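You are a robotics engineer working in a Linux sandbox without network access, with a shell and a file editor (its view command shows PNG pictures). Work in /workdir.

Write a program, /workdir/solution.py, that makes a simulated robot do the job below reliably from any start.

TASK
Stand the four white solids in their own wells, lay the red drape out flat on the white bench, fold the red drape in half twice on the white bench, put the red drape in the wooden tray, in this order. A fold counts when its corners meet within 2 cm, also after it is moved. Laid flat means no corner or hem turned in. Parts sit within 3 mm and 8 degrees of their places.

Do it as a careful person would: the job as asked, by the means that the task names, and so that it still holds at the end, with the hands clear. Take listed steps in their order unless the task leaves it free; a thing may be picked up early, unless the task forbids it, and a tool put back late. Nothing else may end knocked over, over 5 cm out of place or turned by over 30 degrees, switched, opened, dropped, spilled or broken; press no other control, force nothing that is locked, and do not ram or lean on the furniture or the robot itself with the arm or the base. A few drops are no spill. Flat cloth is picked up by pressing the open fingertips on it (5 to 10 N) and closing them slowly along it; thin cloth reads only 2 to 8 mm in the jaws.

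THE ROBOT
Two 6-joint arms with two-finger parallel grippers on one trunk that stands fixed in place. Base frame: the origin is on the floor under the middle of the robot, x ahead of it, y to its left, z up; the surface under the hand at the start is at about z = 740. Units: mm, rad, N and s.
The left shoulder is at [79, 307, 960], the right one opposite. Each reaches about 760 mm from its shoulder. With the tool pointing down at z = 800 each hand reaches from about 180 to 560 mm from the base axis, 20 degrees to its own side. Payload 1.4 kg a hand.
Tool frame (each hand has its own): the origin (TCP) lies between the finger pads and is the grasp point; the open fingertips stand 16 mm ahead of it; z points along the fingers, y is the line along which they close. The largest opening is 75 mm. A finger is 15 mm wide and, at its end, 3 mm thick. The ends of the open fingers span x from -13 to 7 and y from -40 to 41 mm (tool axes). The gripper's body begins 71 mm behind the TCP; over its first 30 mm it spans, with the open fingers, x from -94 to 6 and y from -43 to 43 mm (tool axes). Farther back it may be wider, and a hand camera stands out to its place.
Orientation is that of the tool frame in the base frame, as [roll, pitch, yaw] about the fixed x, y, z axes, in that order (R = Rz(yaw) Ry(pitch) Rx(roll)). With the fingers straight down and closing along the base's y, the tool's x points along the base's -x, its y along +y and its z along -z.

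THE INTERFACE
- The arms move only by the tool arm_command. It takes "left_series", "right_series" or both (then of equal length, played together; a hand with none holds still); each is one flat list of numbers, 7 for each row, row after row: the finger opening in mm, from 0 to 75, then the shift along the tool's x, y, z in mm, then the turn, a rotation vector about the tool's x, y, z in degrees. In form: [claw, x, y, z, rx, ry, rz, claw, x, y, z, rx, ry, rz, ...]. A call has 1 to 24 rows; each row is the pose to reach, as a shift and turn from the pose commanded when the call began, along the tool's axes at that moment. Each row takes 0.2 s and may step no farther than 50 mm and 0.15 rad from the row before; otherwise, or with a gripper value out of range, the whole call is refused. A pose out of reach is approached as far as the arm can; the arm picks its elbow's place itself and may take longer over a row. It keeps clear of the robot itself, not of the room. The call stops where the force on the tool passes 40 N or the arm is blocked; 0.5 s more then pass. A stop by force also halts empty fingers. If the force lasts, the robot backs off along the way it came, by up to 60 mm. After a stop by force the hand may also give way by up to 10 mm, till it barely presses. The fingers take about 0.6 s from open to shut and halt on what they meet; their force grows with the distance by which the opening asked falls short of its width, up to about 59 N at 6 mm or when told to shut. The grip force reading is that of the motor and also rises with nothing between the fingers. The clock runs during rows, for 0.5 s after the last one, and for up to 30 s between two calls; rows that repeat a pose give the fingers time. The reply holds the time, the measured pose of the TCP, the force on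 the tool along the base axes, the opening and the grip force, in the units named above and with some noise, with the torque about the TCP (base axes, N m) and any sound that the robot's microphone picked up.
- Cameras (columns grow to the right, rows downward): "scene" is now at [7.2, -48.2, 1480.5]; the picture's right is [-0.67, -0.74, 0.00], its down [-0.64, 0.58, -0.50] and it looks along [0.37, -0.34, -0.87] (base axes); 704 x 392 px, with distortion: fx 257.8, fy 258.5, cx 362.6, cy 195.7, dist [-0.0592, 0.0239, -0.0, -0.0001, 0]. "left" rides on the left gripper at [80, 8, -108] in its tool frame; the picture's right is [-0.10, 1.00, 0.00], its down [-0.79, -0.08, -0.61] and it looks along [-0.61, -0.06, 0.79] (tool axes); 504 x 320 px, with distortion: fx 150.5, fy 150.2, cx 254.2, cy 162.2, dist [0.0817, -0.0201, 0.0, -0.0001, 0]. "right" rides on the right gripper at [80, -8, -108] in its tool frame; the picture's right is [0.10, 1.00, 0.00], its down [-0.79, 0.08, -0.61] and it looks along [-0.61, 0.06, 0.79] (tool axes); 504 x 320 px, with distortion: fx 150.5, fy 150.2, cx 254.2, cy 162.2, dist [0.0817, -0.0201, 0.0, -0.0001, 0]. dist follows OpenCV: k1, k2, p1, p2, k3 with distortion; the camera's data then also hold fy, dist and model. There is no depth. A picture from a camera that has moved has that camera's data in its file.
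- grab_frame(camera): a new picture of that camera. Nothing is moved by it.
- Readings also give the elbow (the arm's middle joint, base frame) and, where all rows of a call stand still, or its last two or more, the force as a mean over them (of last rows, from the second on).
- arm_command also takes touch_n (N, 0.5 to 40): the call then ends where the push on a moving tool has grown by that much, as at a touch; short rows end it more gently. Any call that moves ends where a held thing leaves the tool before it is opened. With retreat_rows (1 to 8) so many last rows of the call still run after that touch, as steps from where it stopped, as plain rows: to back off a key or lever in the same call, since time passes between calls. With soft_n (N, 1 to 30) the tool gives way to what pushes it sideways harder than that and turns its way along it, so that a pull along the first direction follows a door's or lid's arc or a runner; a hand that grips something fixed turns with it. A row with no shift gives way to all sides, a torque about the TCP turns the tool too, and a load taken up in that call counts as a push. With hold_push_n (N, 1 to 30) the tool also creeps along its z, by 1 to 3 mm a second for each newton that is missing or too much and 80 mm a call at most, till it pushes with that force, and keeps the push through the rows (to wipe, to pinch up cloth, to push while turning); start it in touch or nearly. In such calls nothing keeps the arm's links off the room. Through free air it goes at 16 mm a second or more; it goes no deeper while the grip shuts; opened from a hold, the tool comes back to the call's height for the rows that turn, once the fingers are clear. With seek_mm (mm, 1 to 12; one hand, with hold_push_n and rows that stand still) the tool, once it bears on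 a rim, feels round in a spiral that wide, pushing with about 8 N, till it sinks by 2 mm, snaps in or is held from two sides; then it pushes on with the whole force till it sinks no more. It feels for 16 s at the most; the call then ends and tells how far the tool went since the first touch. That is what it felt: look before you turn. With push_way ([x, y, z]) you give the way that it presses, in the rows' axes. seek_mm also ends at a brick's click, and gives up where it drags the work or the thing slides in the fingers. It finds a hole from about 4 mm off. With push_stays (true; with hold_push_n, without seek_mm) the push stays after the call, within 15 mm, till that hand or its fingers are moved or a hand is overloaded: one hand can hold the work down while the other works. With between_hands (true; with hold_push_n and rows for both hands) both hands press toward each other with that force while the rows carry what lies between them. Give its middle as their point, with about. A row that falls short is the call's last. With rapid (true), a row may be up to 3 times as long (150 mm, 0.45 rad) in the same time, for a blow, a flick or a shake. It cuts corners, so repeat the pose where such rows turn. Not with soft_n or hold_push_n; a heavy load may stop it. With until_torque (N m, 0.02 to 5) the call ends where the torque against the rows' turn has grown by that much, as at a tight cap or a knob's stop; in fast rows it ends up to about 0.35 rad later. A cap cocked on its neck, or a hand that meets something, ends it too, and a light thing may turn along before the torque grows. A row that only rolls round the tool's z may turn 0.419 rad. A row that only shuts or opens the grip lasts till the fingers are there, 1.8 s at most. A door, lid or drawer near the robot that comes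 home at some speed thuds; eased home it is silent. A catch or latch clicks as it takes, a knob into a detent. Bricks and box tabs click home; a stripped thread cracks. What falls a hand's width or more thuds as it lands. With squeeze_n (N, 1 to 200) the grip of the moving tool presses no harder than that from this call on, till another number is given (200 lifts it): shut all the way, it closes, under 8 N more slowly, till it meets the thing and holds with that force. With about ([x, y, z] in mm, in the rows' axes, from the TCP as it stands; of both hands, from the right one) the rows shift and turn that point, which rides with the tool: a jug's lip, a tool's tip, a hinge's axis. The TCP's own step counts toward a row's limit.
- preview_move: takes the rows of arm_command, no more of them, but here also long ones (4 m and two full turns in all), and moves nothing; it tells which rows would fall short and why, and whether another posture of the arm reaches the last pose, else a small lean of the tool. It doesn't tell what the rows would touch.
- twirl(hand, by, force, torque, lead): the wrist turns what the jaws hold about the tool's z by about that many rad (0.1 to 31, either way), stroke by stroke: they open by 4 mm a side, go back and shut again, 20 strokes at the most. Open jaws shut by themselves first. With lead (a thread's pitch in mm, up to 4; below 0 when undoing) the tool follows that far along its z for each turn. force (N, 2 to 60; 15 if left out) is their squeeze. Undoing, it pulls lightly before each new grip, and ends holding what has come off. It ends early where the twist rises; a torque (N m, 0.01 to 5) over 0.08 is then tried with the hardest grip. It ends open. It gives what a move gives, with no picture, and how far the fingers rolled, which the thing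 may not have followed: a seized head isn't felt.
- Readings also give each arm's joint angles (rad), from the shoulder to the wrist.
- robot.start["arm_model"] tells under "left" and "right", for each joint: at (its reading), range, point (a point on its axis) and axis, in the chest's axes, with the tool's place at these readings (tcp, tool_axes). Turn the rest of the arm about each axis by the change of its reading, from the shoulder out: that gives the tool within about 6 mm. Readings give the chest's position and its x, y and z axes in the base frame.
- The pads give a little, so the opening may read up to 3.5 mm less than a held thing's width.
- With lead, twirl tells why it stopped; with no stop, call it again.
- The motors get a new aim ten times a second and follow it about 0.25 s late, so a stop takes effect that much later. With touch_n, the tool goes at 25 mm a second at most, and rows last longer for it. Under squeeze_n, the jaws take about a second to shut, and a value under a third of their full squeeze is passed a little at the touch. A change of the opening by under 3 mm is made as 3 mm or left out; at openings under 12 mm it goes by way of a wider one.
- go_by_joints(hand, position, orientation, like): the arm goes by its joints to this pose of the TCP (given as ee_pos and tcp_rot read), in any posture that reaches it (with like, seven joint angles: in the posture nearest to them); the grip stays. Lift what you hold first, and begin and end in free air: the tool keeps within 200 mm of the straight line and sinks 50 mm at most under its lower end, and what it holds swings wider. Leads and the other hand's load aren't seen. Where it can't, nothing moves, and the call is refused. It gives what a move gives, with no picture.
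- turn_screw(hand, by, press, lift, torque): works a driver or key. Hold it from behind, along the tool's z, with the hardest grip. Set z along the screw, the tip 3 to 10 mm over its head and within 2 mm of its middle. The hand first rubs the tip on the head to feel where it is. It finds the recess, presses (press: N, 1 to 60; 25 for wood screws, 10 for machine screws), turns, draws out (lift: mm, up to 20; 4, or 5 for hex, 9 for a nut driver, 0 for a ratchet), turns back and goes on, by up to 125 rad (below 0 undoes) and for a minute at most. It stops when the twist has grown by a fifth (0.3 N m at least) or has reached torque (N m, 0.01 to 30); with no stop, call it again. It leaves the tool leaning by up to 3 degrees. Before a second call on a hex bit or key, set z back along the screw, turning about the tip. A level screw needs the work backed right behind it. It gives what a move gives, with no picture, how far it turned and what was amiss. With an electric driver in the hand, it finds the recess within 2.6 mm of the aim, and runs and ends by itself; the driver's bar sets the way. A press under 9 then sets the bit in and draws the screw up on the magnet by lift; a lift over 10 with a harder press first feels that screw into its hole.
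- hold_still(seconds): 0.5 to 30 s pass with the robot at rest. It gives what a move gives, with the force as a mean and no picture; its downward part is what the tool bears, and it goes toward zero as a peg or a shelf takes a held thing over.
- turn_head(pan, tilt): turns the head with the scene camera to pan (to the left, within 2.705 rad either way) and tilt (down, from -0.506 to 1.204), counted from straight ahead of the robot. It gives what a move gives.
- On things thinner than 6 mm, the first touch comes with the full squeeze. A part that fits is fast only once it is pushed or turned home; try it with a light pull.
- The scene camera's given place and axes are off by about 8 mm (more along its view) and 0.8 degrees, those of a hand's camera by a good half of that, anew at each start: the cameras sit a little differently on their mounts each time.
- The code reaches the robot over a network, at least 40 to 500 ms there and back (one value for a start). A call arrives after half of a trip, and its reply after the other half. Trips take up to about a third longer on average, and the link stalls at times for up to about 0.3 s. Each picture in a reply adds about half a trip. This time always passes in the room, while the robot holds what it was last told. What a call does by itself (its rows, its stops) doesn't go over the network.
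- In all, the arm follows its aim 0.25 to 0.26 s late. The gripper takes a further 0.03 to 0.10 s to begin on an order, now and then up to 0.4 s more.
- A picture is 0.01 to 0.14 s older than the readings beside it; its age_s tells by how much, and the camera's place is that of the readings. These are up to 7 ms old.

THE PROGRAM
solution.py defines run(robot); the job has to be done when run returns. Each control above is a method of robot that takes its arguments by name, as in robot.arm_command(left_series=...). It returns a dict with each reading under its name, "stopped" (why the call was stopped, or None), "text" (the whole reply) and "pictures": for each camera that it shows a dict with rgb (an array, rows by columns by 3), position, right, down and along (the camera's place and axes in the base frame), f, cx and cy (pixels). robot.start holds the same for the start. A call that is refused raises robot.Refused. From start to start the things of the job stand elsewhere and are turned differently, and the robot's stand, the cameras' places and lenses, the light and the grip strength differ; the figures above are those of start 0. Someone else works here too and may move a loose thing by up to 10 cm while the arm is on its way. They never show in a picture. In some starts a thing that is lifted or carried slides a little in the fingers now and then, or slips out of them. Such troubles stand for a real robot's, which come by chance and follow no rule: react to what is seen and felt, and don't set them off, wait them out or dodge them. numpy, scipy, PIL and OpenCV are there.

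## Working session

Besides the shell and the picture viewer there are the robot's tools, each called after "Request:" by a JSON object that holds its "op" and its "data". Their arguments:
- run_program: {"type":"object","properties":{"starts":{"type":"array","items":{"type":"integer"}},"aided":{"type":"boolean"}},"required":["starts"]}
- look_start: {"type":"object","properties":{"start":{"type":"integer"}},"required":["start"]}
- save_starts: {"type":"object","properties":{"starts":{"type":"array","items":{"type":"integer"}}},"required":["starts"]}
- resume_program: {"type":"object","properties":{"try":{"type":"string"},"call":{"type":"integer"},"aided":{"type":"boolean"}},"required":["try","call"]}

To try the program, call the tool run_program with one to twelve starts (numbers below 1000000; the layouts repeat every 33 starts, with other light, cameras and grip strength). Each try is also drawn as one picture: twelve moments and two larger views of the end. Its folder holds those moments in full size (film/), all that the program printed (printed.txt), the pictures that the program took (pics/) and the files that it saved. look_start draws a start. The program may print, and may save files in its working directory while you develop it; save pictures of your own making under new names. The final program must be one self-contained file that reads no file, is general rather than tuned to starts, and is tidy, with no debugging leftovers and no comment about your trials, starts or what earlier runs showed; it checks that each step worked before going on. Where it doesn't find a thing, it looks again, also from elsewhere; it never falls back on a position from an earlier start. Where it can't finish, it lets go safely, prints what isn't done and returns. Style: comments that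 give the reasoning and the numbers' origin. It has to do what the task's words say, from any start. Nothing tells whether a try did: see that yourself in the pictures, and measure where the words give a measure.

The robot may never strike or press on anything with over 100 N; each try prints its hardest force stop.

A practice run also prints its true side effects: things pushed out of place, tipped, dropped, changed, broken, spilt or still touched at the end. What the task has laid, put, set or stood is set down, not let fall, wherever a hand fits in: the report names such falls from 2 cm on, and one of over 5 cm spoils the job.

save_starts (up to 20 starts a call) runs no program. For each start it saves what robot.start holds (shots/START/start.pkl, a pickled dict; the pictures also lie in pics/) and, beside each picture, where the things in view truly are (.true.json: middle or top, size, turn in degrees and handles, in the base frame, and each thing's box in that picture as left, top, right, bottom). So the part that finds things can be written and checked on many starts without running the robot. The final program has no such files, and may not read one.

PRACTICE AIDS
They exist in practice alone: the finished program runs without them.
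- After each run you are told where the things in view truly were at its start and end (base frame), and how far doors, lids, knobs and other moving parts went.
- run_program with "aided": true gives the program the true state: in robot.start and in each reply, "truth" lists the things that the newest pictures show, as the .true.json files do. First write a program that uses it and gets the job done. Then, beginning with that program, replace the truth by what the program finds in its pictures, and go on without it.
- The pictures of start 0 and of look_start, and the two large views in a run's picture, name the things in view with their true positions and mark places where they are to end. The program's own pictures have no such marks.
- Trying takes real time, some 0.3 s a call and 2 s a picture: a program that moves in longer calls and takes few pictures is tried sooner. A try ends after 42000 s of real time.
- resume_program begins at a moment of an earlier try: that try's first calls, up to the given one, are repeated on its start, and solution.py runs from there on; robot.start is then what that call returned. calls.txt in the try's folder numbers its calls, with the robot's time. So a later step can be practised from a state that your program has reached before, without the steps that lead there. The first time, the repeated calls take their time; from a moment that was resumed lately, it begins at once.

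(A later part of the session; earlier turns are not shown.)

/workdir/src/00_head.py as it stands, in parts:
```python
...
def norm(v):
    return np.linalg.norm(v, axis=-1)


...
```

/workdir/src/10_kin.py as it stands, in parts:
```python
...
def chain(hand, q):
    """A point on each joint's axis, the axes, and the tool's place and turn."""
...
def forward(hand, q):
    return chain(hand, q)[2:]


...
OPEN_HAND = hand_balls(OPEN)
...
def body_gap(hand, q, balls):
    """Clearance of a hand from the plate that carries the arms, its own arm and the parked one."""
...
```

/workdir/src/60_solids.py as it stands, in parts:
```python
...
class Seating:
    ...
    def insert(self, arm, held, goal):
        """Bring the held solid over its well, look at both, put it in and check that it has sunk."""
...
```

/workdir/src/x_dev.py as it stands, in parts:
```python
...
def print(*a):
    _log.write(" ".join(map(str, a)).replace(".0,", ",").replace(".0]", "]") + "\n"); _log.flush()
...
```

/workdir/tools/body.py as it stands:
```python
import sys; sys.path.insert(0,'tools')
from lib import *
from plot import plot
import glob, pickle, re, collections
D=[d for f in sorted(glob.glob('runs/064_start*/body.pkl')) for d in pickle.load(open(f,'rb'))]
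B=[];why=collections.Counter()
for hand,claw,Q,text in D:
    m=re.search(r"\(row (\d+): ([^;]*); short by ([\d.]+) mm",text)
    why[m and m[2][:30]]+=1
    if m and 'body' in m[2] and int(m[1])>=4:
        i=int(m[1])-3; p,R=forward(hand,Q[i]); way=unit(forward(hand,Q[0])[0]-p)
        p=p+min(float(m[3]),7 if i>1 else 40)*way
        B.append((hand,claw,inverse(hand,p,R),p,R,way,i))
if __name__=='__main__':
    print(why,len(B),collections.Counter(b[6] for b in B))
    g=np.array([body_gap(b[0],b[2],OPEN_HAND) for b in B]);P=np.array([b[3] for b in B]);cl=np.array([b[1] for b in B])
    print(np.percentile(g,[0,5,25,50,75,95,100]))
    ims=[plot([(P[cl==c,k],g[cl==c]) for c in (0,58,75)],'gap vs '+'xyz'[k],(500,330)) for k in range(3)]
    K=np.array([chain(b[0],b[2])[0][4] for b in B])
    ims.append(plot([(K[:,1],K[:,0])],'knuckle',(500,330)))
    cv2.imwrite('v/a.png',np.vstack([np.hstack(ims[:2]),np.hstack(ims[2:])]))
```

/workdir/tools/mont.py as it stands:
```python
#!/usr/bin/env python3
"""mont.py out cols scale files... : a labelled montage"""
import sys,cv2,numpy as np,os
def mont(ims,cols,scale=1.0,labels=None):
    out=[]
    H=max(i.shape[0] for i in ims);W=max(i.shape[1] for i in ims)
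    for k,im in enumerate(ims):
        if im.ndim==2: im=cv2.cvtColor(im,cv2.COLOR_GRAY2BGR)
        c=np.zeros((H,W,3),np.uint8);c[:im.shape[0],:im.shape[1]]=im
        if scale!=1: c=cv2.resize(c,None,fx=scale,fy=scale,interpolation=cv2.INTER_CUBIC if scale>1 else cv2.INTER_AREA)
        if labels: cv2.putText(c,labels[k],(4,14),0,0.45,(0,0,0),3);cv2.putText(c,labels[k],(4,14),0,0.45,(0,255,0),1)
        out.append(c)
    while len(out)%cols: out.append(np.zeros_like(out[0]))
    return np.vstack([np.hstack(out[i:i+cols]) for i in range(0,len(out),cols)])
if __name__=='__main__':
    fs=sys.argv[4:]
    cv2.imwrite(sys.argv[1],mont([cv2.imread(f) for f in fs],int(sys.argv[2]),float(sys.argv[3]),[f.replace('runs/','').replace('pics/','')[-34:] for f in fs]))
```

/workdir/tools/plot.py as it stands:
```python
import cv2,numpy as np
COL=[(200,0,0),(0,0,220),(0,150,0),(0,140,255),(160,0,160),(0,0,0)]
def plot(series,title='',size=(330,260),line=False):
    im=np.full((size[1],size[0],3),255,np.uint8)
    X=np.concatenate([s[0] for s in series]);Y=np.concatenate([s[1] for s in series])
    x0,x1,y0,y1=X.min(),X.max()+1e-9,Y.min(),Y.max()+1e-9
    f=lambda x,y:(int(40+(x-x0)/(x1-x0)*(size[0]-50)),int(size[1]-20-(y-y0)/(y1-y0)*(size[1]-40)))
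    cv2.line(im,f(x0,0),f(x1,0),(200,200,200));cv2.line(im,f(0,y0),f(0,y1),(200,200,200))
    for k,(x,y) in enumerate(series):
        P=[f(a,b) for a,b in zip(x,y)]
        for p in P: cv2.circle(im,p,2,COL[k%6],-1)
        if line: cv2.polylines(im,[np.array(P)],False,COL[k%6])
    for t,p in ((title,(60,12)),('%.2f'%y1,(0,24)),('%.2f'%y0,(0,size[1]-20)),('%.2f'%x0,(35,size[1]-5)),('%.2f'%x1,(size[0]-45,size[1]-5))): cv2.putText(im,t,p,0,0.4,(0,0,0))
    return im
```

View /workdir/v/a.png

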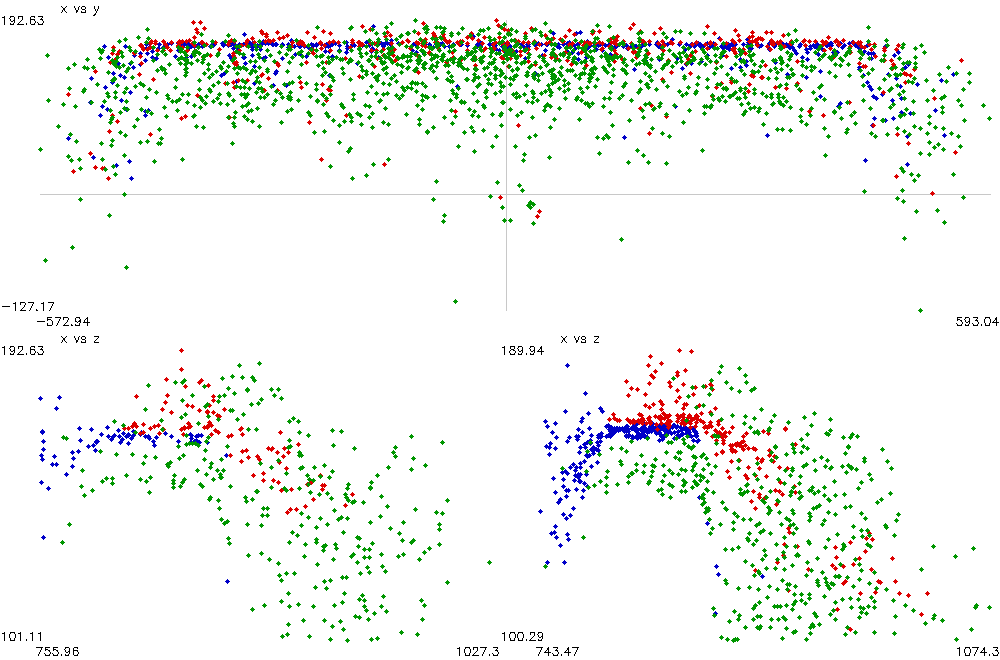

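```bash
cd /workdir && cat > /tmp/b3.py <<'E'
import sys; sys.path.insert(0,'/workdir/tools')
from body import *
P=np.array([b[3] for b in B]);Rs=np.array([b[4] for b in B])
# free poses: the last row of lines that never fell short
F=[(h,Q[-1],*forward(h,Q[-1])) for h,c,Q,t in D if 'short' not in t]
PF=np.array([f[2] for f in F]);RF=np.array([f[3] for f in F])
def gaps(box,balls,P,Rs):
    C=P[:,None]+np.einsum('nij,kj->nki',Rs,balls[:,:3])
    d=np.stack([C[...,0]-box[0],abs(C[...,1])-box[1],np.maximum(box[2]-C[...,2],C[...,2]-box[3])],-1)
    return np.where(d.max(-1)>0,norm(np.maximum(d,0)),d.max(-1))-balls[:,3]
def fit(extra,base):
    def un(x):
        e=x[4:].reshape(-1,4); return x[:4],np.vstack([base,e,e*[1,-1,1,1]])
    def res(x):
        return np.concatenate([gaps(*un(x),P,Rs).min(1),np.minimum(0,gaps(*un(x),PF,RF).min(1)),0.02*(x-x0)])
    x0=np.concatenate([[167,450,780,860],np.ravel(extra)])
    x=least_squares(res,x0,loss='soft_l1',f_scale=3).x
    g=gaps(*un(x),P,Rs).min(1); print(x[:4],'\n',x[4:].reshape(-1,4),'\n',np.percentile(g,[0,1,5,25,50,75,95,99,100]))
    return x,g,un(x)
x,g,m=fit(np.zeros((0,4)),OPEN_HAND)
x,g,m=fit([[-80,35,-80,15]],OPEN_HAND)
x,g,m=fit([[0,38,14,8],[-80,35,-80,15],[0,48,-58,12],[88,0,-118,20],[-74,22,-100,26],[-44,0,-150,38],[-20,22,-94,26]],np.zeros((0,4)))
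for i in np.flatnonzero(g>12)[::3]:
    pts=chain(B[i][0],B[i][2])[0]; print(B[i][0],P[i].round(),'knuckle',pts[4].round(),'wrist',pts[3].round(),'g %.0f old %.0f'%(g[i],body_gap(B[i][0],B[i][2],OPEN_HAND)))
E
python3 /tmp/b3.py
```

```text
[165.82 436.23 794.63 864.1 ] 
 [] 
 [-25.9  -21.69 -14.22  -2.11  -0.08   2.47  28.33  76.97 110.43]
[165.05 435.62 793.11 862.27] 
 [[-78.79  41.99 -63.6   21.96]] 
 [-24.07 -20.67 -13.42  -1.67   0.27   1.89  29.41  77.11 112.26]
[148.19 420.55 799.65 856.55] 
 [[  -1.4    33.98    6.98   27.7 ]
 [ -85.84   52.82  -61.73   27.39]
 [  -6.97   41.47  -52.97   38.99]
 [  87.81   11.21 -126.     23.31]
 [-104.83   30.85 -112.22   -1.01]
 [ -41.16    4.91 -178.76   42.17]
 [ -38.29   33.16  -56.97   47.62]] 
 [-16.81 -14.16  -6.51  -1.68   0.07   1.88  23.92  72.4  100.53]
left [166. 298. 921.] knuckle [ 195.  263. 1087.] wrist [ 195.  263. 1161.] g 30 old 4
left [216. 241. 903.] knuckle [ 134.  341. 1017.] wrist [ 122.  334. 1090.] g 15 old -9
left [207. 286. 915.] knuckle [ 162.  329. 1076.] wrist [ 150.  325. 1149.] g 27 old 10
left [108. 406. 943.] knuckle [  62.  446. 1104.] wrist [  62.  453. 1178.] g 52 old 8
left [126. 252. 914.] knuckle [ 185.  230. 1074.] wrist [ 194.  225. 1147.] g 16 old -16
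left [213. 323. 816.] knuckle [273. 292. 974.] wrist [ 282.  292. 1047.] g 32 old -5
left [229. 278. 918.] knuckle [ 213.  236. 1084.] wrist [ 195.  243. 1155.] g 55 old -13
left [250. 234. 858.] knuckle [ 219.  201. 1024.] wrist [ 199.  213. 1094.] g 47 old -4
left [107. 496. 776.] knuckle [183. 522. 927.] wrist [ 191.  535. 1000.] g 12 old 14
left [178.  28. 977.] knuckle [  31.   19. 1065.] wrist [  31.   17. 1139.] g 64 old 57
left [177. 342. 931.] knuckle [ 154.  404. 1090.] wrist [ 161.  412. 1163.] g 44 old 6
left [118. 456. 933.] knuckle [ 184.  394. 1079.] wrist [ 194.  402. 1152.] g 50 old 30
right [ 163. -284.  931.] knuckle [ 228. -332. 1083.] wrist [ 246. -335. 1154.] g 44 old 5
right [ 208. -410.  839.] knuckle [ 246. -381. 1004.] wrist [ 238. -377. 1078.] g 24 old -9
right [ 180. -239.  933.] knuckle [ 181. -320. 1085.] wrist [ 177. -319. 1158.] g 36 old 6
right [131.  19. 976.] knuckle [  22.   30. 1109.] wrist [  21.   39. 1183.] g 84 old 62
right [ 169. -325.  974.] knuckle [ 121. -385. 1128.] wrist [ 117. -379. 1201.] g 73 old 5
right [  81. -514.  759.] knuckle [ 184. -565.  887.] wrist [ 198. -594.  954.] g 14 old 36
right [ 149. -269.  959.] knuckle [ 172. -290. 1128.] wrist [ 171. -291. 1202.] g 68 old 3
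right [101.   9. 981.] knuckle [  44.   49. 1139.] wrist [  43.   58. 1212.] g 88 old 67
right [ 237. -262.  954.] knuckle [ 170. -264. 1113.] wrist [ 128. -278. 1172.] g 90 old -17
right [ 206. -252.  830.] knuckle [ 268. -241.  990.] wrist [ 276. -239. 1063.] g 24 old -10
right [ 218. -219.  852.] knuckle [ 230. -186. 1020.] wrist [ 225. -190. 1094.] g 22 old -11
right [ 214. -298.  826.] knuckle [ 275. -277.  985.] wrist [ 283. -276. 1059.] g 34 old -11
right [ 153. -303.  917.] knuckle [ 210. -398. 1048.] wrist [ 234. -414. 1116.] g 23 old -3
right [ 218. -346.  853.] knuckle [ 271. -326. 1015.] wrist [ 275. -327. 1089.] g 36 old -11
right [ 167. -251.  934.] knuckle [ 196. -337. 1080.] wrist [ 208. -341. 1153.] g 43 old 2
right [ 177. -251.  910.] knuckle [ 187. -254. 1081.] wrist [ 191. -253. 1155.] g 20 old -0
left [163. 259. 967.] knuckle [ 176.  273. 1138.] wrist [ 175.  273. 1212.] g 77 old 5
left [198. 322. 934.] knuckle [ 112.  352. 1080.] wrist [  93.  333. 1149.] g 53 old 5
left [160. 131. 971.] knuckle [ 148.  232. 1109.] wrist [ 108.  263. 1163.] g 86 old -16
left [165. 381. 917.] knuckle [ 198.  315. 1073.] wrist [ 207.  316. 1146.] g 29 old 4
left [200. 336. 912.] knuckle [ 156.  227. 1038.] wrist [ 158.  225. 1112.] g 18 old 8
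left [173. 215. 923.] knuckle [ 160.  243. 1093.] wrist [ 145.  251. 1164.] g 27 old 5
left [240. 341. 835.] knuckle [ 234.  364. 1005.] wrist [ 218.  358. 1077.] g 27 old 2
left [180. 299. 907.] knuckle [ 214.  320. 1074.] wrist [ 223.  322. 1147.] g 22 old 2
left [141. 463. 980.] knuckle [ 141.  346. 1106.] wrist [ 119.  333. 1176.] g 87 old 26
right [ 164. -269.  893.] knuckle [ 155. -158. 1024.] wrist [ 174. -130. 1090.] g 14 old -1
right [122.   5. 910.] knuckle [  33.   -3. 1057.] wrist [  33.   -5. 1130.] g 16 old -1
right [  56. -479.  958.] knuckle [ 164. -384. 1052.] wrist [ 174. -392. 1125.] g 64 old 18
right [ 176. -343.  924.] knuckle [ 188. -371. 1093.] wrist [ 202. -380. 1165.] g 39 old 8
right [ 242. -318.  852.] knuckle [ 267. -321. 1022.] wrist [ 259. -321. 1096.] g 62 old -8
right [ 156. -196.  950.] knuckle [ 179. -321. 1065.] wrist [ 187. -323. 1138.] g 47 old 6
right [ 188. -294.  929.] knuckle [ 181. -306. 1101.] wrist [ 170. -305. 1174.] g 40 old 6
right [ 184. -257.  955.] knuckle [ 167. -305. 1119.] wrist [ 163. -305. 1193.] g 61 old 8
right [ 147. -226.  955.] knuckle [ 162. -267. 1122.] wrist [ 146. -272. 1194.] g 62 old -14
right [ 131. -368.  922.] knuckle [ 182. -430. 1073.] wrist [ 194. -443. 1145.] g 29 old -19
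right [ 160. -316.  936.] knuckle [ 163. -353. 1104.] wrist [ 162. -352. 1178.] g 47 old 1
right [ 190. -352.  919.] knuckle [ 176. -344. 1090.] wrist [ 161. -338. 1162.] g 29 old 10
right [ 234. -363.  929.] knuckle [ 218. -349. 1099.] wrist [ 193. -341. 1168.] g 74 old -13
right [ 139. -193.  912.] knuckle [ 205. -274. 1049.] wrist [ 217. -272. 1122.] g 18 old -1
right [ 68.   5. 954.] knuckle [  96.   -2. 1124.] wrist [  94.  -15. 1197.] g 61 old 39
right [ 162. -289.  911.] knuckle [ 219. -206. 1050.] wrist [ 243. -192. 1119.] g 27 old 5
```

```bash
cd /workdir && for s in 13 28 3; do echo "=== $s"; grep -v "refind" runs/063_start$s/log.txt | sed -n '/SEATED/,$p' | grep -v "pressed\|shut \|~~\|\^\^\|agreement\|lack 0.0\|False\|widths" | cut -c1-170 | head -48; done
```

```text
=== 13
SEATED call 229 real 327
site [430. 140.] -5 0.20 1 [array([0., 0.]), array([  0., -52.])]
shift tray [  0. -52.] 0 0.97 right [ 35. 137.  -2.] 5.0 0 call 231
   width 4.8
DRAPE spread [[489, 214, 741], [359, 281, 741], [456, 122, 743], [552, 99, 741]] open 0.24 top 802.0 call 246 real 353
   quad [480.4 164.5] len [199.2 305.5 143.7 207.2] blunt [18.1 25.2 20.7 34.4] waves [ 4.  46.2 54.9 42.6] area 0.246
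  pair 0.014 [([540, 249], 0, ''), ([358, 283], 0.63, '1')] True
   stretch 409 390
   laid -1
DRAPE spread [[311, 281, 741], [220, -30, 756], [580, -35, 741], [499, 275, 741]] open 0.85 top 762.0 call 285 real 542
   quad [391.2 139.2] len [303.5 378.6 386.2 336.1] blunt [ 0.2  1.3 17.2  1.2] waves [39.9 16.2 10.6  4.9] area 0.846
  pair 0.230 [([557, 302], 0.12, ''), ([578, -32], 0.99, '2')] True
   stretch 350 324
   laid -1
DRAPE spread [[620, 338, 741], [565, -8, 741], [259, -14, 746], [307, 342, 743]] open 0.89 top 758.0 call 310 real 639
   quad [429.3 168.9] len [349.4 395.8 357.  370.2] blunt [ 2.3 10.3  4.8 15.6] waves [ 6.1 10.6 10.4  6.2] area 0.884
  pair 0.128 [([621, 341], 0.83, '0'), ([595, -6], 0.01, '')] True
   stretch 355 331
   laid -1
  ! right hand out of reach, approached as far as the arm can: row 5 (row 5: the arm would meet the robot's body; short by 4.0 mm and 0.0 rad) [50.3, 49.6]
Taking the drape anew: right hand out of reach, approached as far as the arm can: row 5 (row 5: the arm would meet the robot's body; short by 4.0 mm and 0.0 rad).
DRAPE spread [[282, 334, 758], [246, -18, 746], [571, -35, 741], [497, 290, 741]] open 0.83 top 766.0 call 339 real 750
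   quad [400.4 149. ] len [304.7 379.2 343.9 366.6] blunt [20.8  1.4  0.9  6.1] waves [26.  12.5  3.   8. ] area 0.826
  pair 0.247 [([570, -31], 0.39, '2'), ([228, -42], 0.6, '')] True
  ! right hand out of reach, approached as far as the arm can: row 3 (row 3: the arm would meet the robot's body; short by 6.0 mm and 0.0 rad) [58.8, 57.8]
Taking the drape anew: right hand out of reach, approached as far as the arm can: row 3 (row 3: the arm would meet the robot's body; short by 6.0 mm and 0.0 rad).
DRAPE spread [[282, 334, 758], [246, -18, 746], [571, -35, 741], [497, 290, 741]] open 0.83 top 766.0 call 357 real 770
   quad [401.  148.1] len [306.7 379.4 344.1 362.5] blunt [19.6  1.5  0.6  6.1] waves [28.9 12.6  3.1  7. ] area 0.826
  pair 0.350 [([570, -32], 0.46, '2'), ([229, -42], 0.61, '')] True
  ! right hand out of reach, approached as far as the arm can: row 3 (row 3: the arm would meet the robot's body; short by 4.0 mm and 0.0 rad) [58.8, 57.8]
Taking the drape anew: right hand out of reach, approached as far as the arm can: row 3 (row 3: the arm would meet the robot's body; short by 4.0 mm and 0.0 rad).
DRAPE spread [[282, 334, 758], [246, -18, 746], [571, -35, 741], [497, 290, 741]] open 0.83 top 766.0 call 374 real 791
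   quad [399.7 150.2] len [301.5 379.3 344.3 371. ] blunt [22.   1.2  0.9  6.2] waves [22.7 12.4  3.1 10.4] area 0.826
  pair 0.296 [([570, -31], 0.42, '2'), ([229, -42], 0.61, '')] True
  ! right hand out of reach, approached as far as the arm can: row 3 (row 3: the arm would meet the robot's body; short by 3.0 mm and 0.0 rad) [58.8, 57.8]
Taking the drape anew: right hand out of reach, approached as far as the arm can: row 3 (row 3: the arm would meet the robot's body; short by 3.0 mm and 0.0 rad).
DRAPE spread [[282, 334, 758], [246, -18, 746], [571, -35, 741], [497, 290, 741]] open 0.83 top 766.0 call 392 real 811
   quad [401.1 147.8] len [306.9 379.4 344.1 361.7] blunt [19.2  1.2  1.3  6.5] waves [29.8 12.7  2.9  6.8] area 0.826
  pair 0.248 [([570, -32], 0.39, '2'), ([229, -42], 0.57, '')] True
  ! right hand out of reach, approached as far as the arm can: row 3 (row 3: the arm would meet the robot's body; short by 5.0 mm and 0.0 rad) [58.8, 57.8]
Taking the drape anew: right hand out of reach, approached as far as the arm can: row 3 (row 3: the arm would meet the robot's body; short by 5.0 mm and 0.0 rad).
DRAPE spread [[282, 334, 758], [246, -18, 746], [571, -35, 741], [497, 290, 741]] open 0.83 top 766.0 call 410 real 832
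   quad [400.3 149.2] len [304.  379.3 344.3 367.4] blunt [20.6  1.1  0.8  6.6] waves [25.7 12.5  2.9  8.9] area 0.826
  pair 0.326 [([570, -32], 0.42, '2'), ([229, -42], 0.62, '')] True
  ! right hand out of reach, approached as far as the arm can: row 4 (row 4: the arm would meet the robot's body; short by 4.0 mm and 0.0 rad) [58.8, 57.8]
Taking the drape anew: right hand out of reach, approached as far as the arm can: row 4 (row 4: the arm would meet the robot's body; short by 4.0 mm and 0.0 rad).
DRAPE spread [[282, 334, 758], [246, -18, 746], [571, -35, 741], [497, 290, 741]] open 0.83 top 766.0 call 428 real 852
   quad [400.5 149.2] len [304.1 379.3 344.4 366.7] blunt [21.   1.4  0.9  6.1] waves [26.  12.6  3.1  8.4] area 0.826
=== 28
SEATED call 360 real 534
site [430. 180.] -5 0.53 1 [array([0., 0.]), array([   0. , -138.7])]
shift tray [   0.  -138.7] 0 0.99 right [  -0. -137.   -2.] 5.0 -5 call 362
   width 4.8
DRAPE spread [[489, 257, 740], [386, 327, 741], [464, 165, 741], [574, 140, 741]] open 0.22 top 799.0 call 375 real 560
   quad [466.6 235.3] len [162.4 168.5 205.7 173.8] blunt [8.6 9.6 7.2 8.1] waves [11.9 30.  38.4 22.3] area 0.210
  pair 0.014 [([387, 326], 0.51, '1'), ([396, 139], 0, '')] True
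   stretch 272 253
   laid -1
   lack 0.16 [ 0.  0.  0. -2. 37.  4.]
DRAPE spread [[574, 327, 745], [279, 334, 741], [290, 44, 741], [609, 84, 741]] open 0.62 top 784.0 call 403 real 708
   quad [420.7 197.3] len [318.6 283.8 382.  247.5] blunt [ 1.2 13.2 13.9 11.8] waves [11.  19.1 43.7 48.1] area 0.603
  pair 0.042 [([576, 328], 0.86, '0'), ([605, 83], 0.03, '3')] True
   stretch 381 359
   laid -1
DRAPE spread [[303, 366, 764], [593, 271, 752], [549, -59, 763], [269, 5, 741]] open 0.88 top 764.0 call 433 real 839
   quad [424.9 144.9] len [363.3 394.7 334.5 354.3] blunt [10.1  3.1 10.2  5.8] waves [24.4  9.1  4.7  4.6] area 0.874
  pair 0.040 [([634, 260], 0.02, ''), ([556, -64], 0.11, '2')] True
   stretch 363 339
   laid -1
  ! left hand out of reach, approached as far as the arm can: row 3 (row 3: the arm would meet the robot's body; short by 5.0 mm and 0.0 rad) [29.9, 29.6]
Taking the drape anew: left hand out of reach, approached as far as the arm can: row 3 (row 3: the arm would meet the robot's body; short by 5.0 mm and 0.0 rad).
DRAPE spread [[637, 370, 744], [282, 350, 751], [218, 25, 741], [603, -14, 742]] open 0.97 top 759.0 call 462 real 955
   quad [432.2 193. ] len [371.9 376.2 390.7 385.8] blunt [ 2.3 14.4  5.8  4.5] waves [15.   8.2  6.3  3.1] area 0.963
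  pair 0.414 [([638, 372], 0.95, '0'), ([607, -11], 0.22, '3')] True
Taking the drape anew: the drape no longer lies where it was seen.
DRAPE spread [[637, 370, 744], [282, 350, 751], [218, 25, 741], [603, -14, 742]] open 0.97 top 759.0 call 474 real 972
   quad [432.3 193.2] len [371.6 377.  391.  385.8] blunt [ 2.6 14.9  5.7  4.6] waves [14.   7.9  6.3  3.3] area 0.963
  pair 0.365 [([639, 372], 0.92, '0'), ([607, -10], 0.23, '3')] True
   stretch 385 369
   laid -1
   lack 0.21 [array([263. , 358.3, 760.9]), array([227.2,  20.8, 774.2])] [-6.  8. -5.  7. 11.  5.]
Taking the drape anew: the hands cannot carry the drape that way.
DRAPE spread [[286, 360, 765], [555, 313, 741], [565, -29, 750], [258, 1, 742]] open 0.86 top 765.0 call 501 real 1078
   quad [408.2 173.4] len [333.4 391.8 344.9 387.7] blunt [15.1  5.7  6.7  4.9] waves [5.9 4.4 2.1 7.3] area 0.854
  pair 0.378 [([571, -29], 0.83, '2'), ([224, -7], 0.47, '')] True
   stretch 374 354
   laid -1
   lack 0.17 [ -1.  25.   0.  35.  35. -15.]
DRAPE spread [[498, 49, 746], [560, 352, 774], [281, 372, 753], [226, 52, 767]] open 0.74 top 774.0 call 528 real 1207
   quad [407.4 213.2] len [330.4 343.5 333.2 342.9] blunt [ 3.   7.2  4.7 20.1] waves [ 2.7  7.7 10.7  5.8] area 0.735
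  pair 0.064 [([579, 382], 0.34, ''), ([568, 64], 0, '')] True
  ! stopped in row 2 (right hand): the arm was blocked; the commanded pose is now the measured one [58.7, 56]
   stretch 340 313
   laid -1
DRAPE spread [[237, -35, 742], [227, 324, 741], [608, 312, 745], [515, -25, 741]] open 0.86 top 772.0 call 556 real 1347
   quad [388.7 150.5] len [375.  366.1 265.5 388.1] blunt [ 0.7 20.7  3.4  1.7] waves [ 2.  12.  18.  47.4] area 0.848
  pair 0.085 [([608, 312], 0.82, '2'), ([550, -5], 0, '')] True
=== 3
SEATED call 419 real 577
site [420. 110.] 0 0.01 1 [array([0., 0.]), array([0., 0.])]
DRAPE spread [[412, 154, 741], [303, 226, 741], [370, 54, 741], [491, 42, 741]] open 0.25 top 808.0 call 422 real 582
   quad [393.3 115. ] len [166.3 253.1 159.8 199.7] blunt [22.7 10.1  5.  10.5] waves [ 6.1 34.2  3.3 22.6] area 0.239
  pair 0.007 [([490, 45], 0.11, '3'), ([321, -13], 0.07, '')] True
   stretch 301 279
  ! left hand out of reach, approached as far as the arm can: row 5 (row 5: the arm would meet the robot's body; short by 8.0 mm and 0.017 rad) [1.6, 2.2]
The commanded pose is taken from the reading: it found no way there; nothing moved
Taking the drape anew: left hand out of reach, approached as far as the arm can: row 5 (row 5: the arm would meet the robot's body; short by 8.0 mm and 0.017 rad).
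DRAPE spread [[572, 297, 741], [572, -60, 741], [312, -16, 741], [196, 246, 741]] open 0.92 top 774.0 call 455 real 738
   quad [391.6 112.1] len [387.7 282.8 387.6 386.6] blunt [ 5.4 12.7  3.8 16.3] waves [ 2.4  8.1 65.9  9.3] area 0.915
  pair 0.131 [([570, 301], 0.75, '0'), ([604, -48], 0, '')] True
   stretch 342 321
  ! right hand out of reach, approached as far as the arm can: row 4 (row 4: the arm would meet the robot's body; short by 4.0 mm and 0.0 rad) [1.6, 2]
Taking the drape anew: right hand out of reach, approached as far as the arm can: row 4 (row 4: the arm would meet the robot's body; short by 4.0 mm and 0.0 rad).
DRAPE spread [[269, 276, 748], [254, -81, 741], [580, -140, 741], [604, 241, 748]] open 0.88 top 760.0 call 482 real 845
   quad [420.4  73.8] len [357.9 392.8 331.2 389.9] blunt [7.3 3.8 4.6 1.9] waves [2.3 6.  3.1 4.3] area 0.868
  pair 0.431 [([608, 247], 0.25, '3'), ([576, -136], 0.96, '2')] True
   stretch 360 344
   laid -1
  ! right hand out of reach, approached as far as the arm can: row 3 (row 3: the arm would meet the robot's body; short by 4.0 mm and 0.0 rad) [30.6, 30.4]
Taking the drape anew: right hand out of reach, approached as far as the arm can: row 3 (row 3: the arm would meet the robot's body; short by 4.0 mm and 0.0 rad).
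DRAPE spread [[571, 309, 741], [554, -51, 742], [258, -84, 743], [268, 289, 750]] open 0.86 top 760.0 call 515 real 975
   quad [403.5 111.2] len [342.  394.8 327.5 392.4] blunt [ 5.6  4.7  2.6 15.6] waves [ 2.6  3.1  1.2 13.3] area 0.859
  pair 0.041 [([551, -80], 0.01, ''), ([242, -89], 0.15, '2')] True
  ! right hand out of reach, approached as far as the arm can: row 5 (row 5: the arm would meet the robot's body; short by 8.0 mm and 0.0 rad) [58.4, 58.4]
Taking the drape anew: right hand out of reach, approached as far as the arm can: row 5 (row 5: the arm would meet the robot's body; short by 8.0 mm and 0.0 rad).
DRAPE spread [[571, 309, 741], [554, -51, 742], [259, -85, 742], [268, 289, 750]] open 0.86 top 758.0 call 533 real 1011
   quad [403.7 111.1] len [342.2 394.9 326.5 392.4] blunt [ 5.5  4.9  2.6 15.6] waves [ 2.6  3.6  1.1 13.5] area 0.859
  pair 0.048 [([231, 304], 0.69, ''), ([240, -89], 0.21, '2')] True
   stretch 409 376
   laid -1
DRAPE spread [[587, 283, 741], [540, -79, 741], [251, -91, 748], [263, 295, 745]] open 0.87 top 762.0 call 558 real 1127
   quad [404.9  97.8] len [350.4 389.  321.8 392.5] blunt [ 5.8  7.7  1.8 12.2] waves [ 4.1  2.7  3.6 12.1] area 0.856
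  pair 0.240 [([584, 288], 0.62, '0'), ([245, 301], 0.36, '3')] True
   stretch 349 318
   laid -1
DRAPE spread [[222, 275, 745], [578, 206, 741], [574, -80, 744], [238, -32, 753]] open 0.83 top 770.0 call 584 real 1272
   quad [407.1  85.3] len [393.6 334.  353.9 326. ] blunt [11.6  8.4  5.3  0.7] waves [17.2  9.6 19.7  6.2] area 0.826
  pair 0.019 [([613, 202], 0.03, ''), ([583, -96], 0.02, '2')] True
   stretch 318 300
  ! stopped in row 5 (right hand): the force on the tool passed its limit at 40 N (the readings are from after the stop); the commanded pose is now the me [1.8, 9]
Taking the drape anew: stopped in row 5 (right hand): the force on the tool passed its limit at 40 N (the readings are from after the stop); the commanded pose is now the
  ! left hand out of reach, approached as far as the arm can: row 1 (row 1: the arm would meet the robot's body; short by 3.0 mm and 0.052 rad) [1.8, 9.1]
The commanded pose is taken from the reading: it found no way there; nothing moved
Letting go where the hands are: left hand out of reach, approached as far as the arm can: row 1 (row 1: the arm would meet the robot's body; short by 3.0 mm and 0.052 rad
DRAPE spread [[558, 346, 742], [248, 277, 741], [265, -25, 751], [589, 7, 740]] open 0.83 top 767.0 call 615 real 1389
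   quad [407.7 148. ] len [340.5 362.6 361.2 355.9] blunt [10.3  6.8  3.8  4.5] waves [ 1.8 11.5  3.6  4.8] area 0.811
```

```bash
cd /workdir && cat tools/dm.py; ls runs/063_start28/*spread.jpg | wc -l; python3 tools/dm.py 5 0.6 $(ls runs/063_start28/*spread.jpg | head -15)
```

```text
#!/usr/bin/env python3
"""dm.py cols scale files: montage of dbg jpgs, hand views cut round the fingers, scene views round the red"""
import sys,cv2,numpy as np
from mont import mont
ims=[]
for f in sys.argv[3:]:
    im=cv2.imread(f)
    if im.shape[1]<1100: ims.append(im[60:460,254:754]); continue
    i=im.astype(int); m=cv2.morphologyEx(np.uint8(i[...,2]-2*i[...,1]+i[...,0]>45),cv2.MORPH_OPEN,np.ones((7,7)))
    ys,xs=np.nonzero(m); cx,cy=((xs.min()+xs.max())//2,(ys.min()+ys.max())//2) if len(xs) else (700,400)
    cx=np.clip(cx,250,im.shape[1]-250); cy=np.clip(cy,200,im.shape[0]-200); ims.append(im[cy-200:cy+200,cx-250:cx+250])
cv2.imwrite('/workdir/v/a.png',mont(ims,int(sys.argv[1]),float(sys.argv[2]),[f.split('start')[-1].replace('dbg_','')[:-4] for f in sys.argv[3:]]))
11
```

View /workdir/v/a.png

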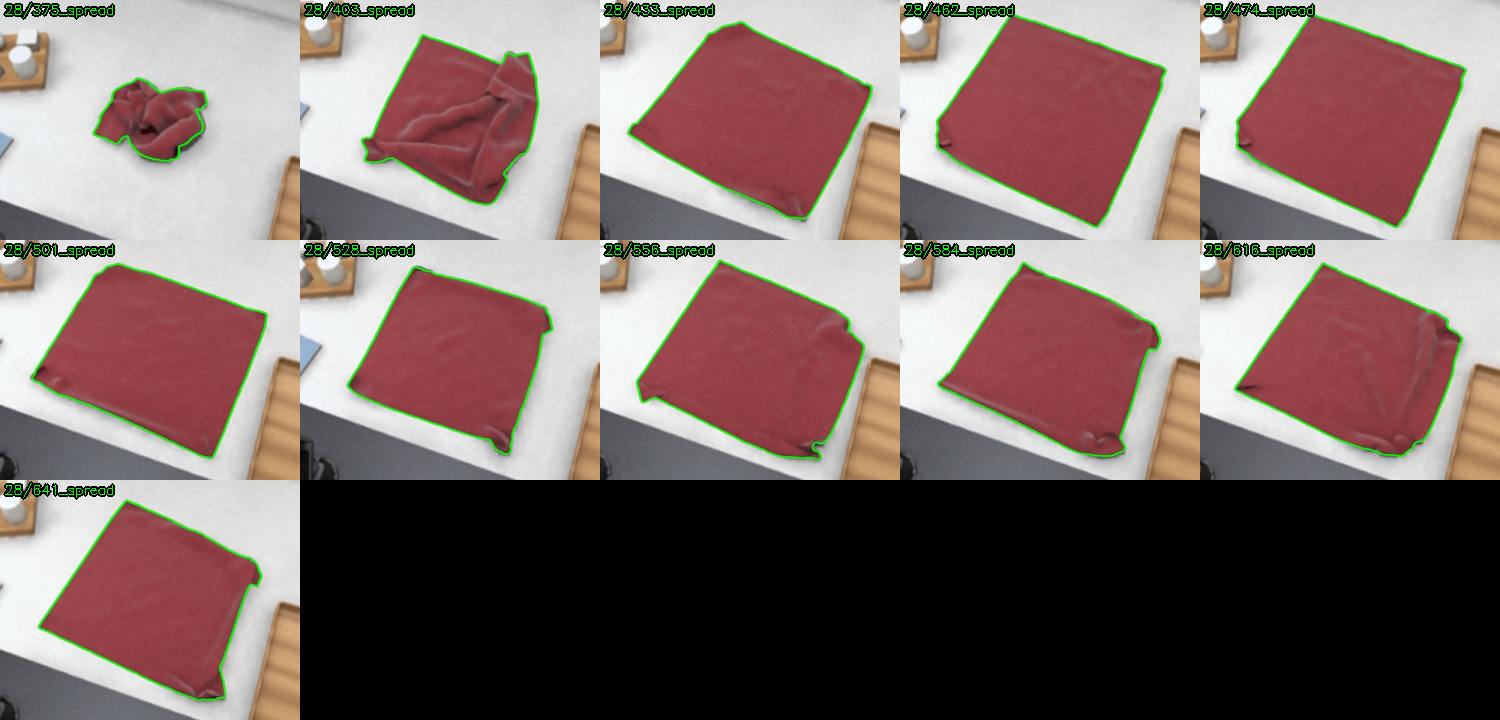

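```bash
cd /workdir && for d in runs/02[3-7]_start*; do echo "== $d"; grep "^DRAPE\|stretch\|site\|^  pair.*True" $d/log.txt | cut -c1-150 | head -24; done 2>/dev/null | head -150; cat old/x_spread.py
```

```text
== runs/023_start12
== runs/023_start2
== runs/023_start27
== runs/023_start4
== runs/024_start37
== runs/024_start45
== runs/024_start60
== runs/024_start9
== runs/025_start1
site [415. 120. 740.] tray [ 326.3 -211.6  756. ] [ 326.3 -251.6  756. ]
DRAPE 0 [[483, 195, 740], [377, 268, 745], [440, 133, 741], [558, 116, 741]] open 0.23 top 811.0 call 53 real 83
   stretch 149 151 [ 0.3  0.4 -4.3] [-6.4 -3.7 -6.5]
   stretch 173 176 [ 5.4 -2.8  6.4] [5.4 5.5 5.6]
   stretch 197 200 [ 4.4 -1.8  3.5] [5.9 5.9 6.5]
   stretch 221 222 [ 3.7 -2.4  3.8] [5.9 5.3 7.2]
   stretch 245 246 [ 4.5 -2.1  5.7] [4.7 5.  6.8]
   stretch 269 270 [ 4.4 -0.8  3.3] [5.4 4.6 7.2]
   stretch 293 290 [-1.3 -1.7 -4.3] [5.5 5.2 5.7]
   stretch 317 299 [-5.6 -3.2 -8.2] [5.2 6.5 6.4]
DRAPE 1 [[332, 258, 742], [229, 305, 748], [276, -5, 741], [207, -66, 741]] open 0.34 top 788.0 call 91 real 327
== runs/025_start11
site [415. 120. 740.] tray [ 355.2 -187.7  756. ] [ 355.2 -257.7  756. ]
DRAPE 0 [[461, 298, 740], [354, 370, 741], [413, 244, 743], [533, 193, 741]] open 0.21 top 809.0 call 54 real 98
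   stretch 137 137 [ 0.2  1.1 -1.5] [-0.1  0.2 -1.3]
   stretch 161 152 [ 4.5 -3.5  5.2] [6.2 6.3 6.4]
   stretch 185 162 [ 5.3 -4.5  5.5] [5.4 7.9 6.7]
== runs/025_start13
site [415. 120. 740.] tray [ 336.4 -213.4  756. ] [ 336.4 -268.4  756. ]
DRAPE 0 [[489, 214, 741], [359, 281, 741], [456, 122, 743], [552, 99, 741]] open 0.24 top 802.0 call 63 real 95
   stretch 191 192 [ 1.7 -0.7 -2.7] [-5.8 -4.4 -7.6]
   stretch 215 216 [ 5.2 -1.8  6.4] [4.8 4.6 6.5]
   stretch 239 240 [ 5.5 -2.   5.7] [5.  5.3 6.1]
   stretch 263 262 [ 4.5 -1.5  5.2] [2.9 3.2 3.4]
   stretch 287 286 [ 4.  -0.9  4.3] [5.2 4.6 5.9]
   stretch 311 311 [-1.5 -2.9 -3.8] [5.4 4.  7.5]
   stretch 335 329 [-5.2 -2.5 -7.5] [5.8 3.9 6.5]
   stretch 359 340 [-4.3 -4.2 -6.2] [4.9 5.1 4. ]
DRAPE 1 [[447, 178, 750], [212, 313, 741], [293, 40, 741], [232, -59, 740]] open 0.49 top 785.0 call 101 real 365
   stretch 243 215 [-0.3 -4.7 -3.3] [-1.1  4.4 -4.2]
== runs/025_start21
site [415. 120. 740.] tray [ 385.8 -136.2  756. ] [ 385.8 -256.2  756. ]
DRAPE 0 [[393, 128, 741], [284, 193, 741], [386, 23, 741], [491, 45, 741]] open 0.25 top 809.0 call 60 real 108
   stretch 159 163 [ 4.2 -2.1  5.6] [5.5 5.  6.3]
   stretch 183 185 [ 5.  -1.1  6.3] [7.4 5.2 6.9]
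   stretch 207 210 [ 3.3 -1.7  3.5] [7.2 4.3 7.3]
   stretch 231 232 [ 4.3 -1.6  3. ] [7.  5.  6.6]
   stretch 255 253 [ 5.5 -2.3  5.5] [6.1 5.2 6.1]
   stretch 279 265 [ 2.3 -3.3  0.8] [6.4 4.6 7.1]
DRAPE 1 [[487, 333, 741], [249, 298, 741], [272, -3, 741], [453, -18, 741]] open 0.66 top 778.0 call 93 real 348
   stretch 384 382 [-1.3 -2.1 -3.9] [-4.7 -0.6 -6.4]
   stretch 408 397 [-3.2 -2.5 -3.2] [6.6 4.3 6.2]
   stretch 432 410 [-2.1 -3.9 -2.7] [6.  6.3 6.8]
DRAPE 2 [[212, 353, 741], [471, 126, 741], [265, -81, 742], [443, 67, 741]] open 0.39 top 770.0 call 123 real 598
   stretch 210 213 [ 0.5 -1.5 -1.2] [5.4 4.4 7.3]
   stretch 234 219 [ 4.6 -3.3  5.8] [6.1 6.3 6.4]
== runs/025_start23
site [415. 120. 740.] tray [ 412.  -215.3  756. ] [ 412.  -250.3  756. ]
DRAPE 0 [[488, 272, 741], [378, 354, 741], [435, 191, 741], [576, 165, 741]] open 0.25 top 799.0 call 63 real 102
   stretch 155 160 [-1.5  1.5 -4.3] [ 0.5  0.6 -2.8]
   stretch 179 183 [ 2.9 -0.7  4. ] [5.1 4.2 5.3]
   stretch 203 206 [ 4.9 -1.6  6.3] [5.3 5.7 6.8]
   stretch 227 230 [ 2.5 -1.7  1.1] [4.7 5.3 6.4]
   stretch 251 252 [ 3.1 -1.7  2. ] [6.2 4.2 6.7]
   stretch 275 263 [ 5.3 -1.8  5.7] [3.7 5.4 5. ]
   stretch 299 271 [-3.8 -4.7 -5.9] [4.7 7.1 5.2]
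== runs/025_start3
site [415. 100. 740.] tray [ 343.2 -281.9  756. ] [ 343.2 -281.9  756. ]
DRAPE 0 [[412, 154, 741], [303, 226, 741], [370, 54, 741], [491, 42, 741]] open 0.25 top 808.0 call 47 real 81
   stretch 147 153 [-6.3  0.2 -5.5] [-1.   0.2 -3. ]
   stretch 171 176 [ 5.8 -2.5  7. ] [7.  4.9 6.8]
   stretch 195 200 [ 5.9 -1.8  5.9] [6.4 4.5 7.2]
   stretch 219 223 [ 4.2 -2.3  4.2] [6.1 5.3 7.1]
   stretch 243 247 [ 5.2 -2.1  5.4] [6.4 5.1 6.8]
   stretch 267 270 [ 4.2 -1.5  3.4] [6.  3.6 7.3]
   stretch 291 286 [-0.2 -2.1 -1.7] [6.4 4.5 6.3]
   stretch 315 293 [-3.6 -4.  -5.4] [6.1 6.4 7.8]
DRAPE 1 [[454, 220, 741], [301, 272, 741], [255, -57, 742], [490, -81, 742]] open 0.61 top 772.0 call 82 real 344
   stretch 315 313 [4.7 0.4 5.6] [2.1 1.8 0.6]
   stretch 339 328 [ 1.5 -3.3  0.4] [3.9 4.6 5. ]
   stretch 363 340 [ 3.2 -3.6  2.9] [6.6 6.  7. ]
DRAPE 2 [[382, 173, 756], [216, 272, 773], [457, 96, 741], [232, -113, 741]] open 0.41 top 774.0 call 112 real 587
   stretch 217 225 [-0.7  0.6 -2.2] [-1.3 -0.9 -5.1]
   stretch 241 247 [ 5.  -2.7  4.8] [5.9 5.6 6.6]
   stretch 265 256 [ 4.9 -3.7  4.6] [6.2 5.3 7. ]
   stretch 289 262 [ 3.7 -4.6  3.9] [5.6 7.6 7. ]
DRAPE 3 [[195, 137, 755], [206, 276, 754], [242, -74, 744], [455, 112, 756]] open 0.37 top 791.0 call 143 real 840
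== runs/026_start1
site [415. 120. 740.] tray [ 325.8 -211.6  756. ] [ 325.8 -251.6  756. ]
DRAPE 0 [[483, 195, 740], [377, 268, 745], [440, 133, 741], [558, 116, 741]] open 0.23 top 811.0 call 53 real 89
   stretch 375 360
DRAPE laid [[566, 242, 741], [282, 217, 742], [475, -97, 741], [430, 15, 741]] open 0.59 top 773.0 call 81 real 284
DRAPE 1 [[561, 245, 741], [281, 217, 742], [476, -95, 741], [430, 12, 741]] open 0.63 top 770.0 call 86 real 298
DRAPE 2 [[560, 244, 741], [268, 211, 742], [474, -90, 741], [429, 10, 741]] open 0.65 top 768.0 call 119 real 492
   stretch 411 391
DRAPE laid [[572, 244, 745], [280, 188, 742], [459, -122, 741], [435, 16, 741]] open 0.6 top 773.0 call 141 real 621
DRAPE 3 [[567, 242, 741], [280, 188, 742], [459, -122, 741], [435, 12, 741]] open 0.63 top 771.0 call 146 real 634
   stretch 404 375
DRAPE laid [[608, 282, 741], [236, 308, 741], [234, -71, 741], [580, -99, 741]] open 0.89 top 760.0 call 166 real 752
DRAPE 4 [[609, 283, 741], [231, 304, 741], [206, -64, 741], [579, -99, 741]] open 0.92 top 757.0 call 171 real 763
== runs/026_start11
site [415. 120. 740.] tray [ 355.6 -187.8  756. ] [ 355.6 -257.8  756. ]
DRAPE 0 [[461, 298, 740], [354, 370, 741], [413, 244, 743], [533, 193, 741]] open 0.21 top 809.0 call 52 real 98
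   stretch 401 378
DRAPE laid [[269, 283, 741], [477, 95, 741], [310, -33, 742], [502, 138, 741]] open 0.39 top 779.0 call 78 real 333
DRAPE 1 [[262, 279, 743], [477, 97, 741], [312, -34, 742], [502, 142, 741]] open 0.45 top 781.0 call 83 real 354
   stretch 330 301
DRAPE laid [[242, 288, 747], [231, -97, 747], [547, 7, 758], [589, 264, 741]] open 0.8 top 771.0 call 105 real 532
DRAPE 2 [[243, 287, 747], [232, -97, 746], [571, 2, 752], [605, 252, 741]] open 0.83 top 766.0 call 110 real 548
   stretch 416 393
DRAPE laid [[289, 317, 740], [263, -76, 741], [619, -71, 750], [620, 307, 741]] open 0.87 top 765.0 call 132 real 658
DRAPE 3 [[288, 314, 741], [237, -68, 742], [619, -72, 749], [619, 307, 741]] open 0.9 top 761.0 call 137 real 670
   stretch 382 366
DRAPE laid [[242, 320, 741], [228, -73, 741], [541, -89, 744], [590, 293, 741]] open 0.84 top 774.0 call 155 real 774
DRAPE 4 [[241, 320, 741], [229, -74, 741], [539, -85, 741], [612, 281, 741]] open 0.87 top 767.0 call 160 real 790
== runs/026_start13
site [415. 120. 740.] tray [ 336.5 -213.3  756. ] [ 336.5 -268.3  756. ]
DRAPE 0 [[489, 214, 741], [359, 281, 741], [456, 122, 743], [552, 99, 741]] open 0.24 top 802.0 call 62 real 109
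   stretch 373 348
DRAPE laid [[492, 308, 741], [235, 298, 741], [147, -4, 741], [470, -89, 741]] open 0.68 top 774.0 call 99 real 405
DRAPE 1 [[496, 296, 741], [223, 308, 741], [120, 9, 737], [476, -97, 741]] open 0.75 top 770.0 call 104 real 425
   stretch 389 367
DRAPE laid [[580, 309, 741], [222, 304, 741], [229, -79, 741], [584, -69, 741]] open 0.88 top 767.0 call 121 real 561
DRAPE 2 [[610, 300, 741], [223, 304, 741], [228, -79, 741], [608, -68, 743]] open 0.91 top 769.0 call 126 real 573
   stretch 407 383
DRAPE laid [[610, 320, 742], [255, 319, 741], [256, -72, 741], [612, -72, 744]] open 0.89 top 769.0 call 145 real 691
DRAPE 3 [[607, 311, 742], [227, 316, 742], [213, -78, 741], [602, -80, 744]] open 0.99 top 750.0 call 150 real 703
== runs/026_start21
site [415. 120. 740.] tray [ 386.1 -136.2  756. ] [ 386.1 -256.2  756. ]
DRAPE 0 [[393, 128, 741], [284, 193, 741], [386, 23, 741], [491, 45, 741]] open 0.25 top 809.0 call 60 real 117
DRAPE 1 [[393, 128, 741], [284, 193, 741], [386, 23, 741], [491, 45, 741]] open 0.25 top 809.0 call 64 real 122
   stretch 439 417
DRAPE laid [[245, 161, 741], [561, 350, 747], [428, 39, 741], [425, -110, 756]] open 0.61 top 778.0 call 90 real 360
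DRAPE 2 [[245, 161, 741], [578, 352, 741], [429, 40, 743], [433, -110, 760]] open 0.65 top 768.0 call 95 real 378
   stretch 402 372
DRAPE laid [[274, -80, 743], [282, 295, 741], [617, 303, 744], [623, -82, 751]] open 0.87 top 763.0 call 113 real 485
DRAPE 3 [[241, -74, 741], [273, 293, 741], [617, 303, 744], [623, -82, 751]] open 0.9 top 764.0 call 118 real 496
   stretch 392 359
DRAPE laid [[279, -76, 741], [276, 305, 751], [565, 313, 744], [578, -67, 757]] open 0.82 top 769.0 call 137 real 580
DRAPE 4 [[279, -77, 741], [277, 304, 751], [578, 308, 741], [601, -64, 754]] open 0.84 top 763.0 call 142 real 594
== runs/026_start23
site [415. 120. 740.] tray [ 412.1 -215.5  756. ] [ 412.1 -250.5  756. ]
DRAPE 0 [[488, 272, 741], [378, 354, 741], [435, 191, 741], [576, 165, 741]] open 0.25 top 799.0 call 62 real 108
DRAPE 1 [[489, 278, 741], [369, 359, 741], [434, 176, 742], [577, 165, 741]] open 0.28 top 796.0 call 93 real 335
   stretch 405 384
DRAPE laid [[552, 161, 746], [254, 301, 740], [361, -20, 761], [430, -73, 766]] open 0.57 top 775.0 call 124 real 549
DRAPE 2 [[553, 161, 745], [249, 298, 741], [343, -28, 765], [425, -72, 768]] open 0.59 top 773.0 call 129 real 561
   stretch 407 391
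DRAPE laid [[595, 165, 746], [275, 356, 754], [351, 30, 742], [426, -86, 755]] open 0.69 top 775.0 call 149 real 662
DRAPE 3 [[598, 168, 746], [274, 363, 752], [347, 33, 742], [411, -103, 751]] open 0.73 top 764.0 call 154 real 674
   stretch 372 352
def main(robot):
    c = Cell(robot); c.survey(); T = robot.truth
    site = Prism("site", 4, DRAPE, 0.1)
    for y in range(120, -100, -5):
        site = site.at([415, y, BENCH_Z])
        if min(room_round(site, [c.holder]) - 25, room_round(site, [c.board]) - 45) > 0: break
    goal = c.tray.at(c.tray.p)
    while room_round(site, [goal]) < 25: goal.p = goal.p - [0, 5, 0]
    print("site", site.p, "tray", c.tray.p, goal.p)
    if norm(goal.p - c.tray.p) > 12:
        try: c.shift(c.tray, goal)
        except Failed as e: print("FAILED", e); c.let_go(c.arms[1:], OPEN)
    s = Spreading(c, site)
    global PLEAT
    PLEAT = 30.0 if START in (1, 23) else 50.0 if START in (11, 21) else 40.0
    for k in range(5):
        o = s.outline(); drape(k); keep(c, site=(site.p, site.R))
        oc = np.array(T["red drape"]["own_corners"], float)
        for t in o.tips():
            d = norm(oc - t.p).min()
            if d < 10 and k or t.cornerness > 0.25: print("  tip %.2f d %.0f ang %.0f blunt %.1f scat %.1f rough %.2f" % (t.cornerness, d, np.degrees(t.angle), t.bluntness, t.scatter, t.roughness), np.array(t.lengths))
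        print("area %.3f" % (o.area / DRAPE ** 2))
        if k == 4 or T["red drape"]["lies_open"] > 0.97: break
        try:
            grips, turn, way = s.choose(o)
            if not s.take(grips): raise Failed("no grip")
            s.lay(turn, way)
        except Failed as e: print("FAILED", e); c.let_go(c.arms, OPEN)
    show(o.view, [], "end", [o.points])
```

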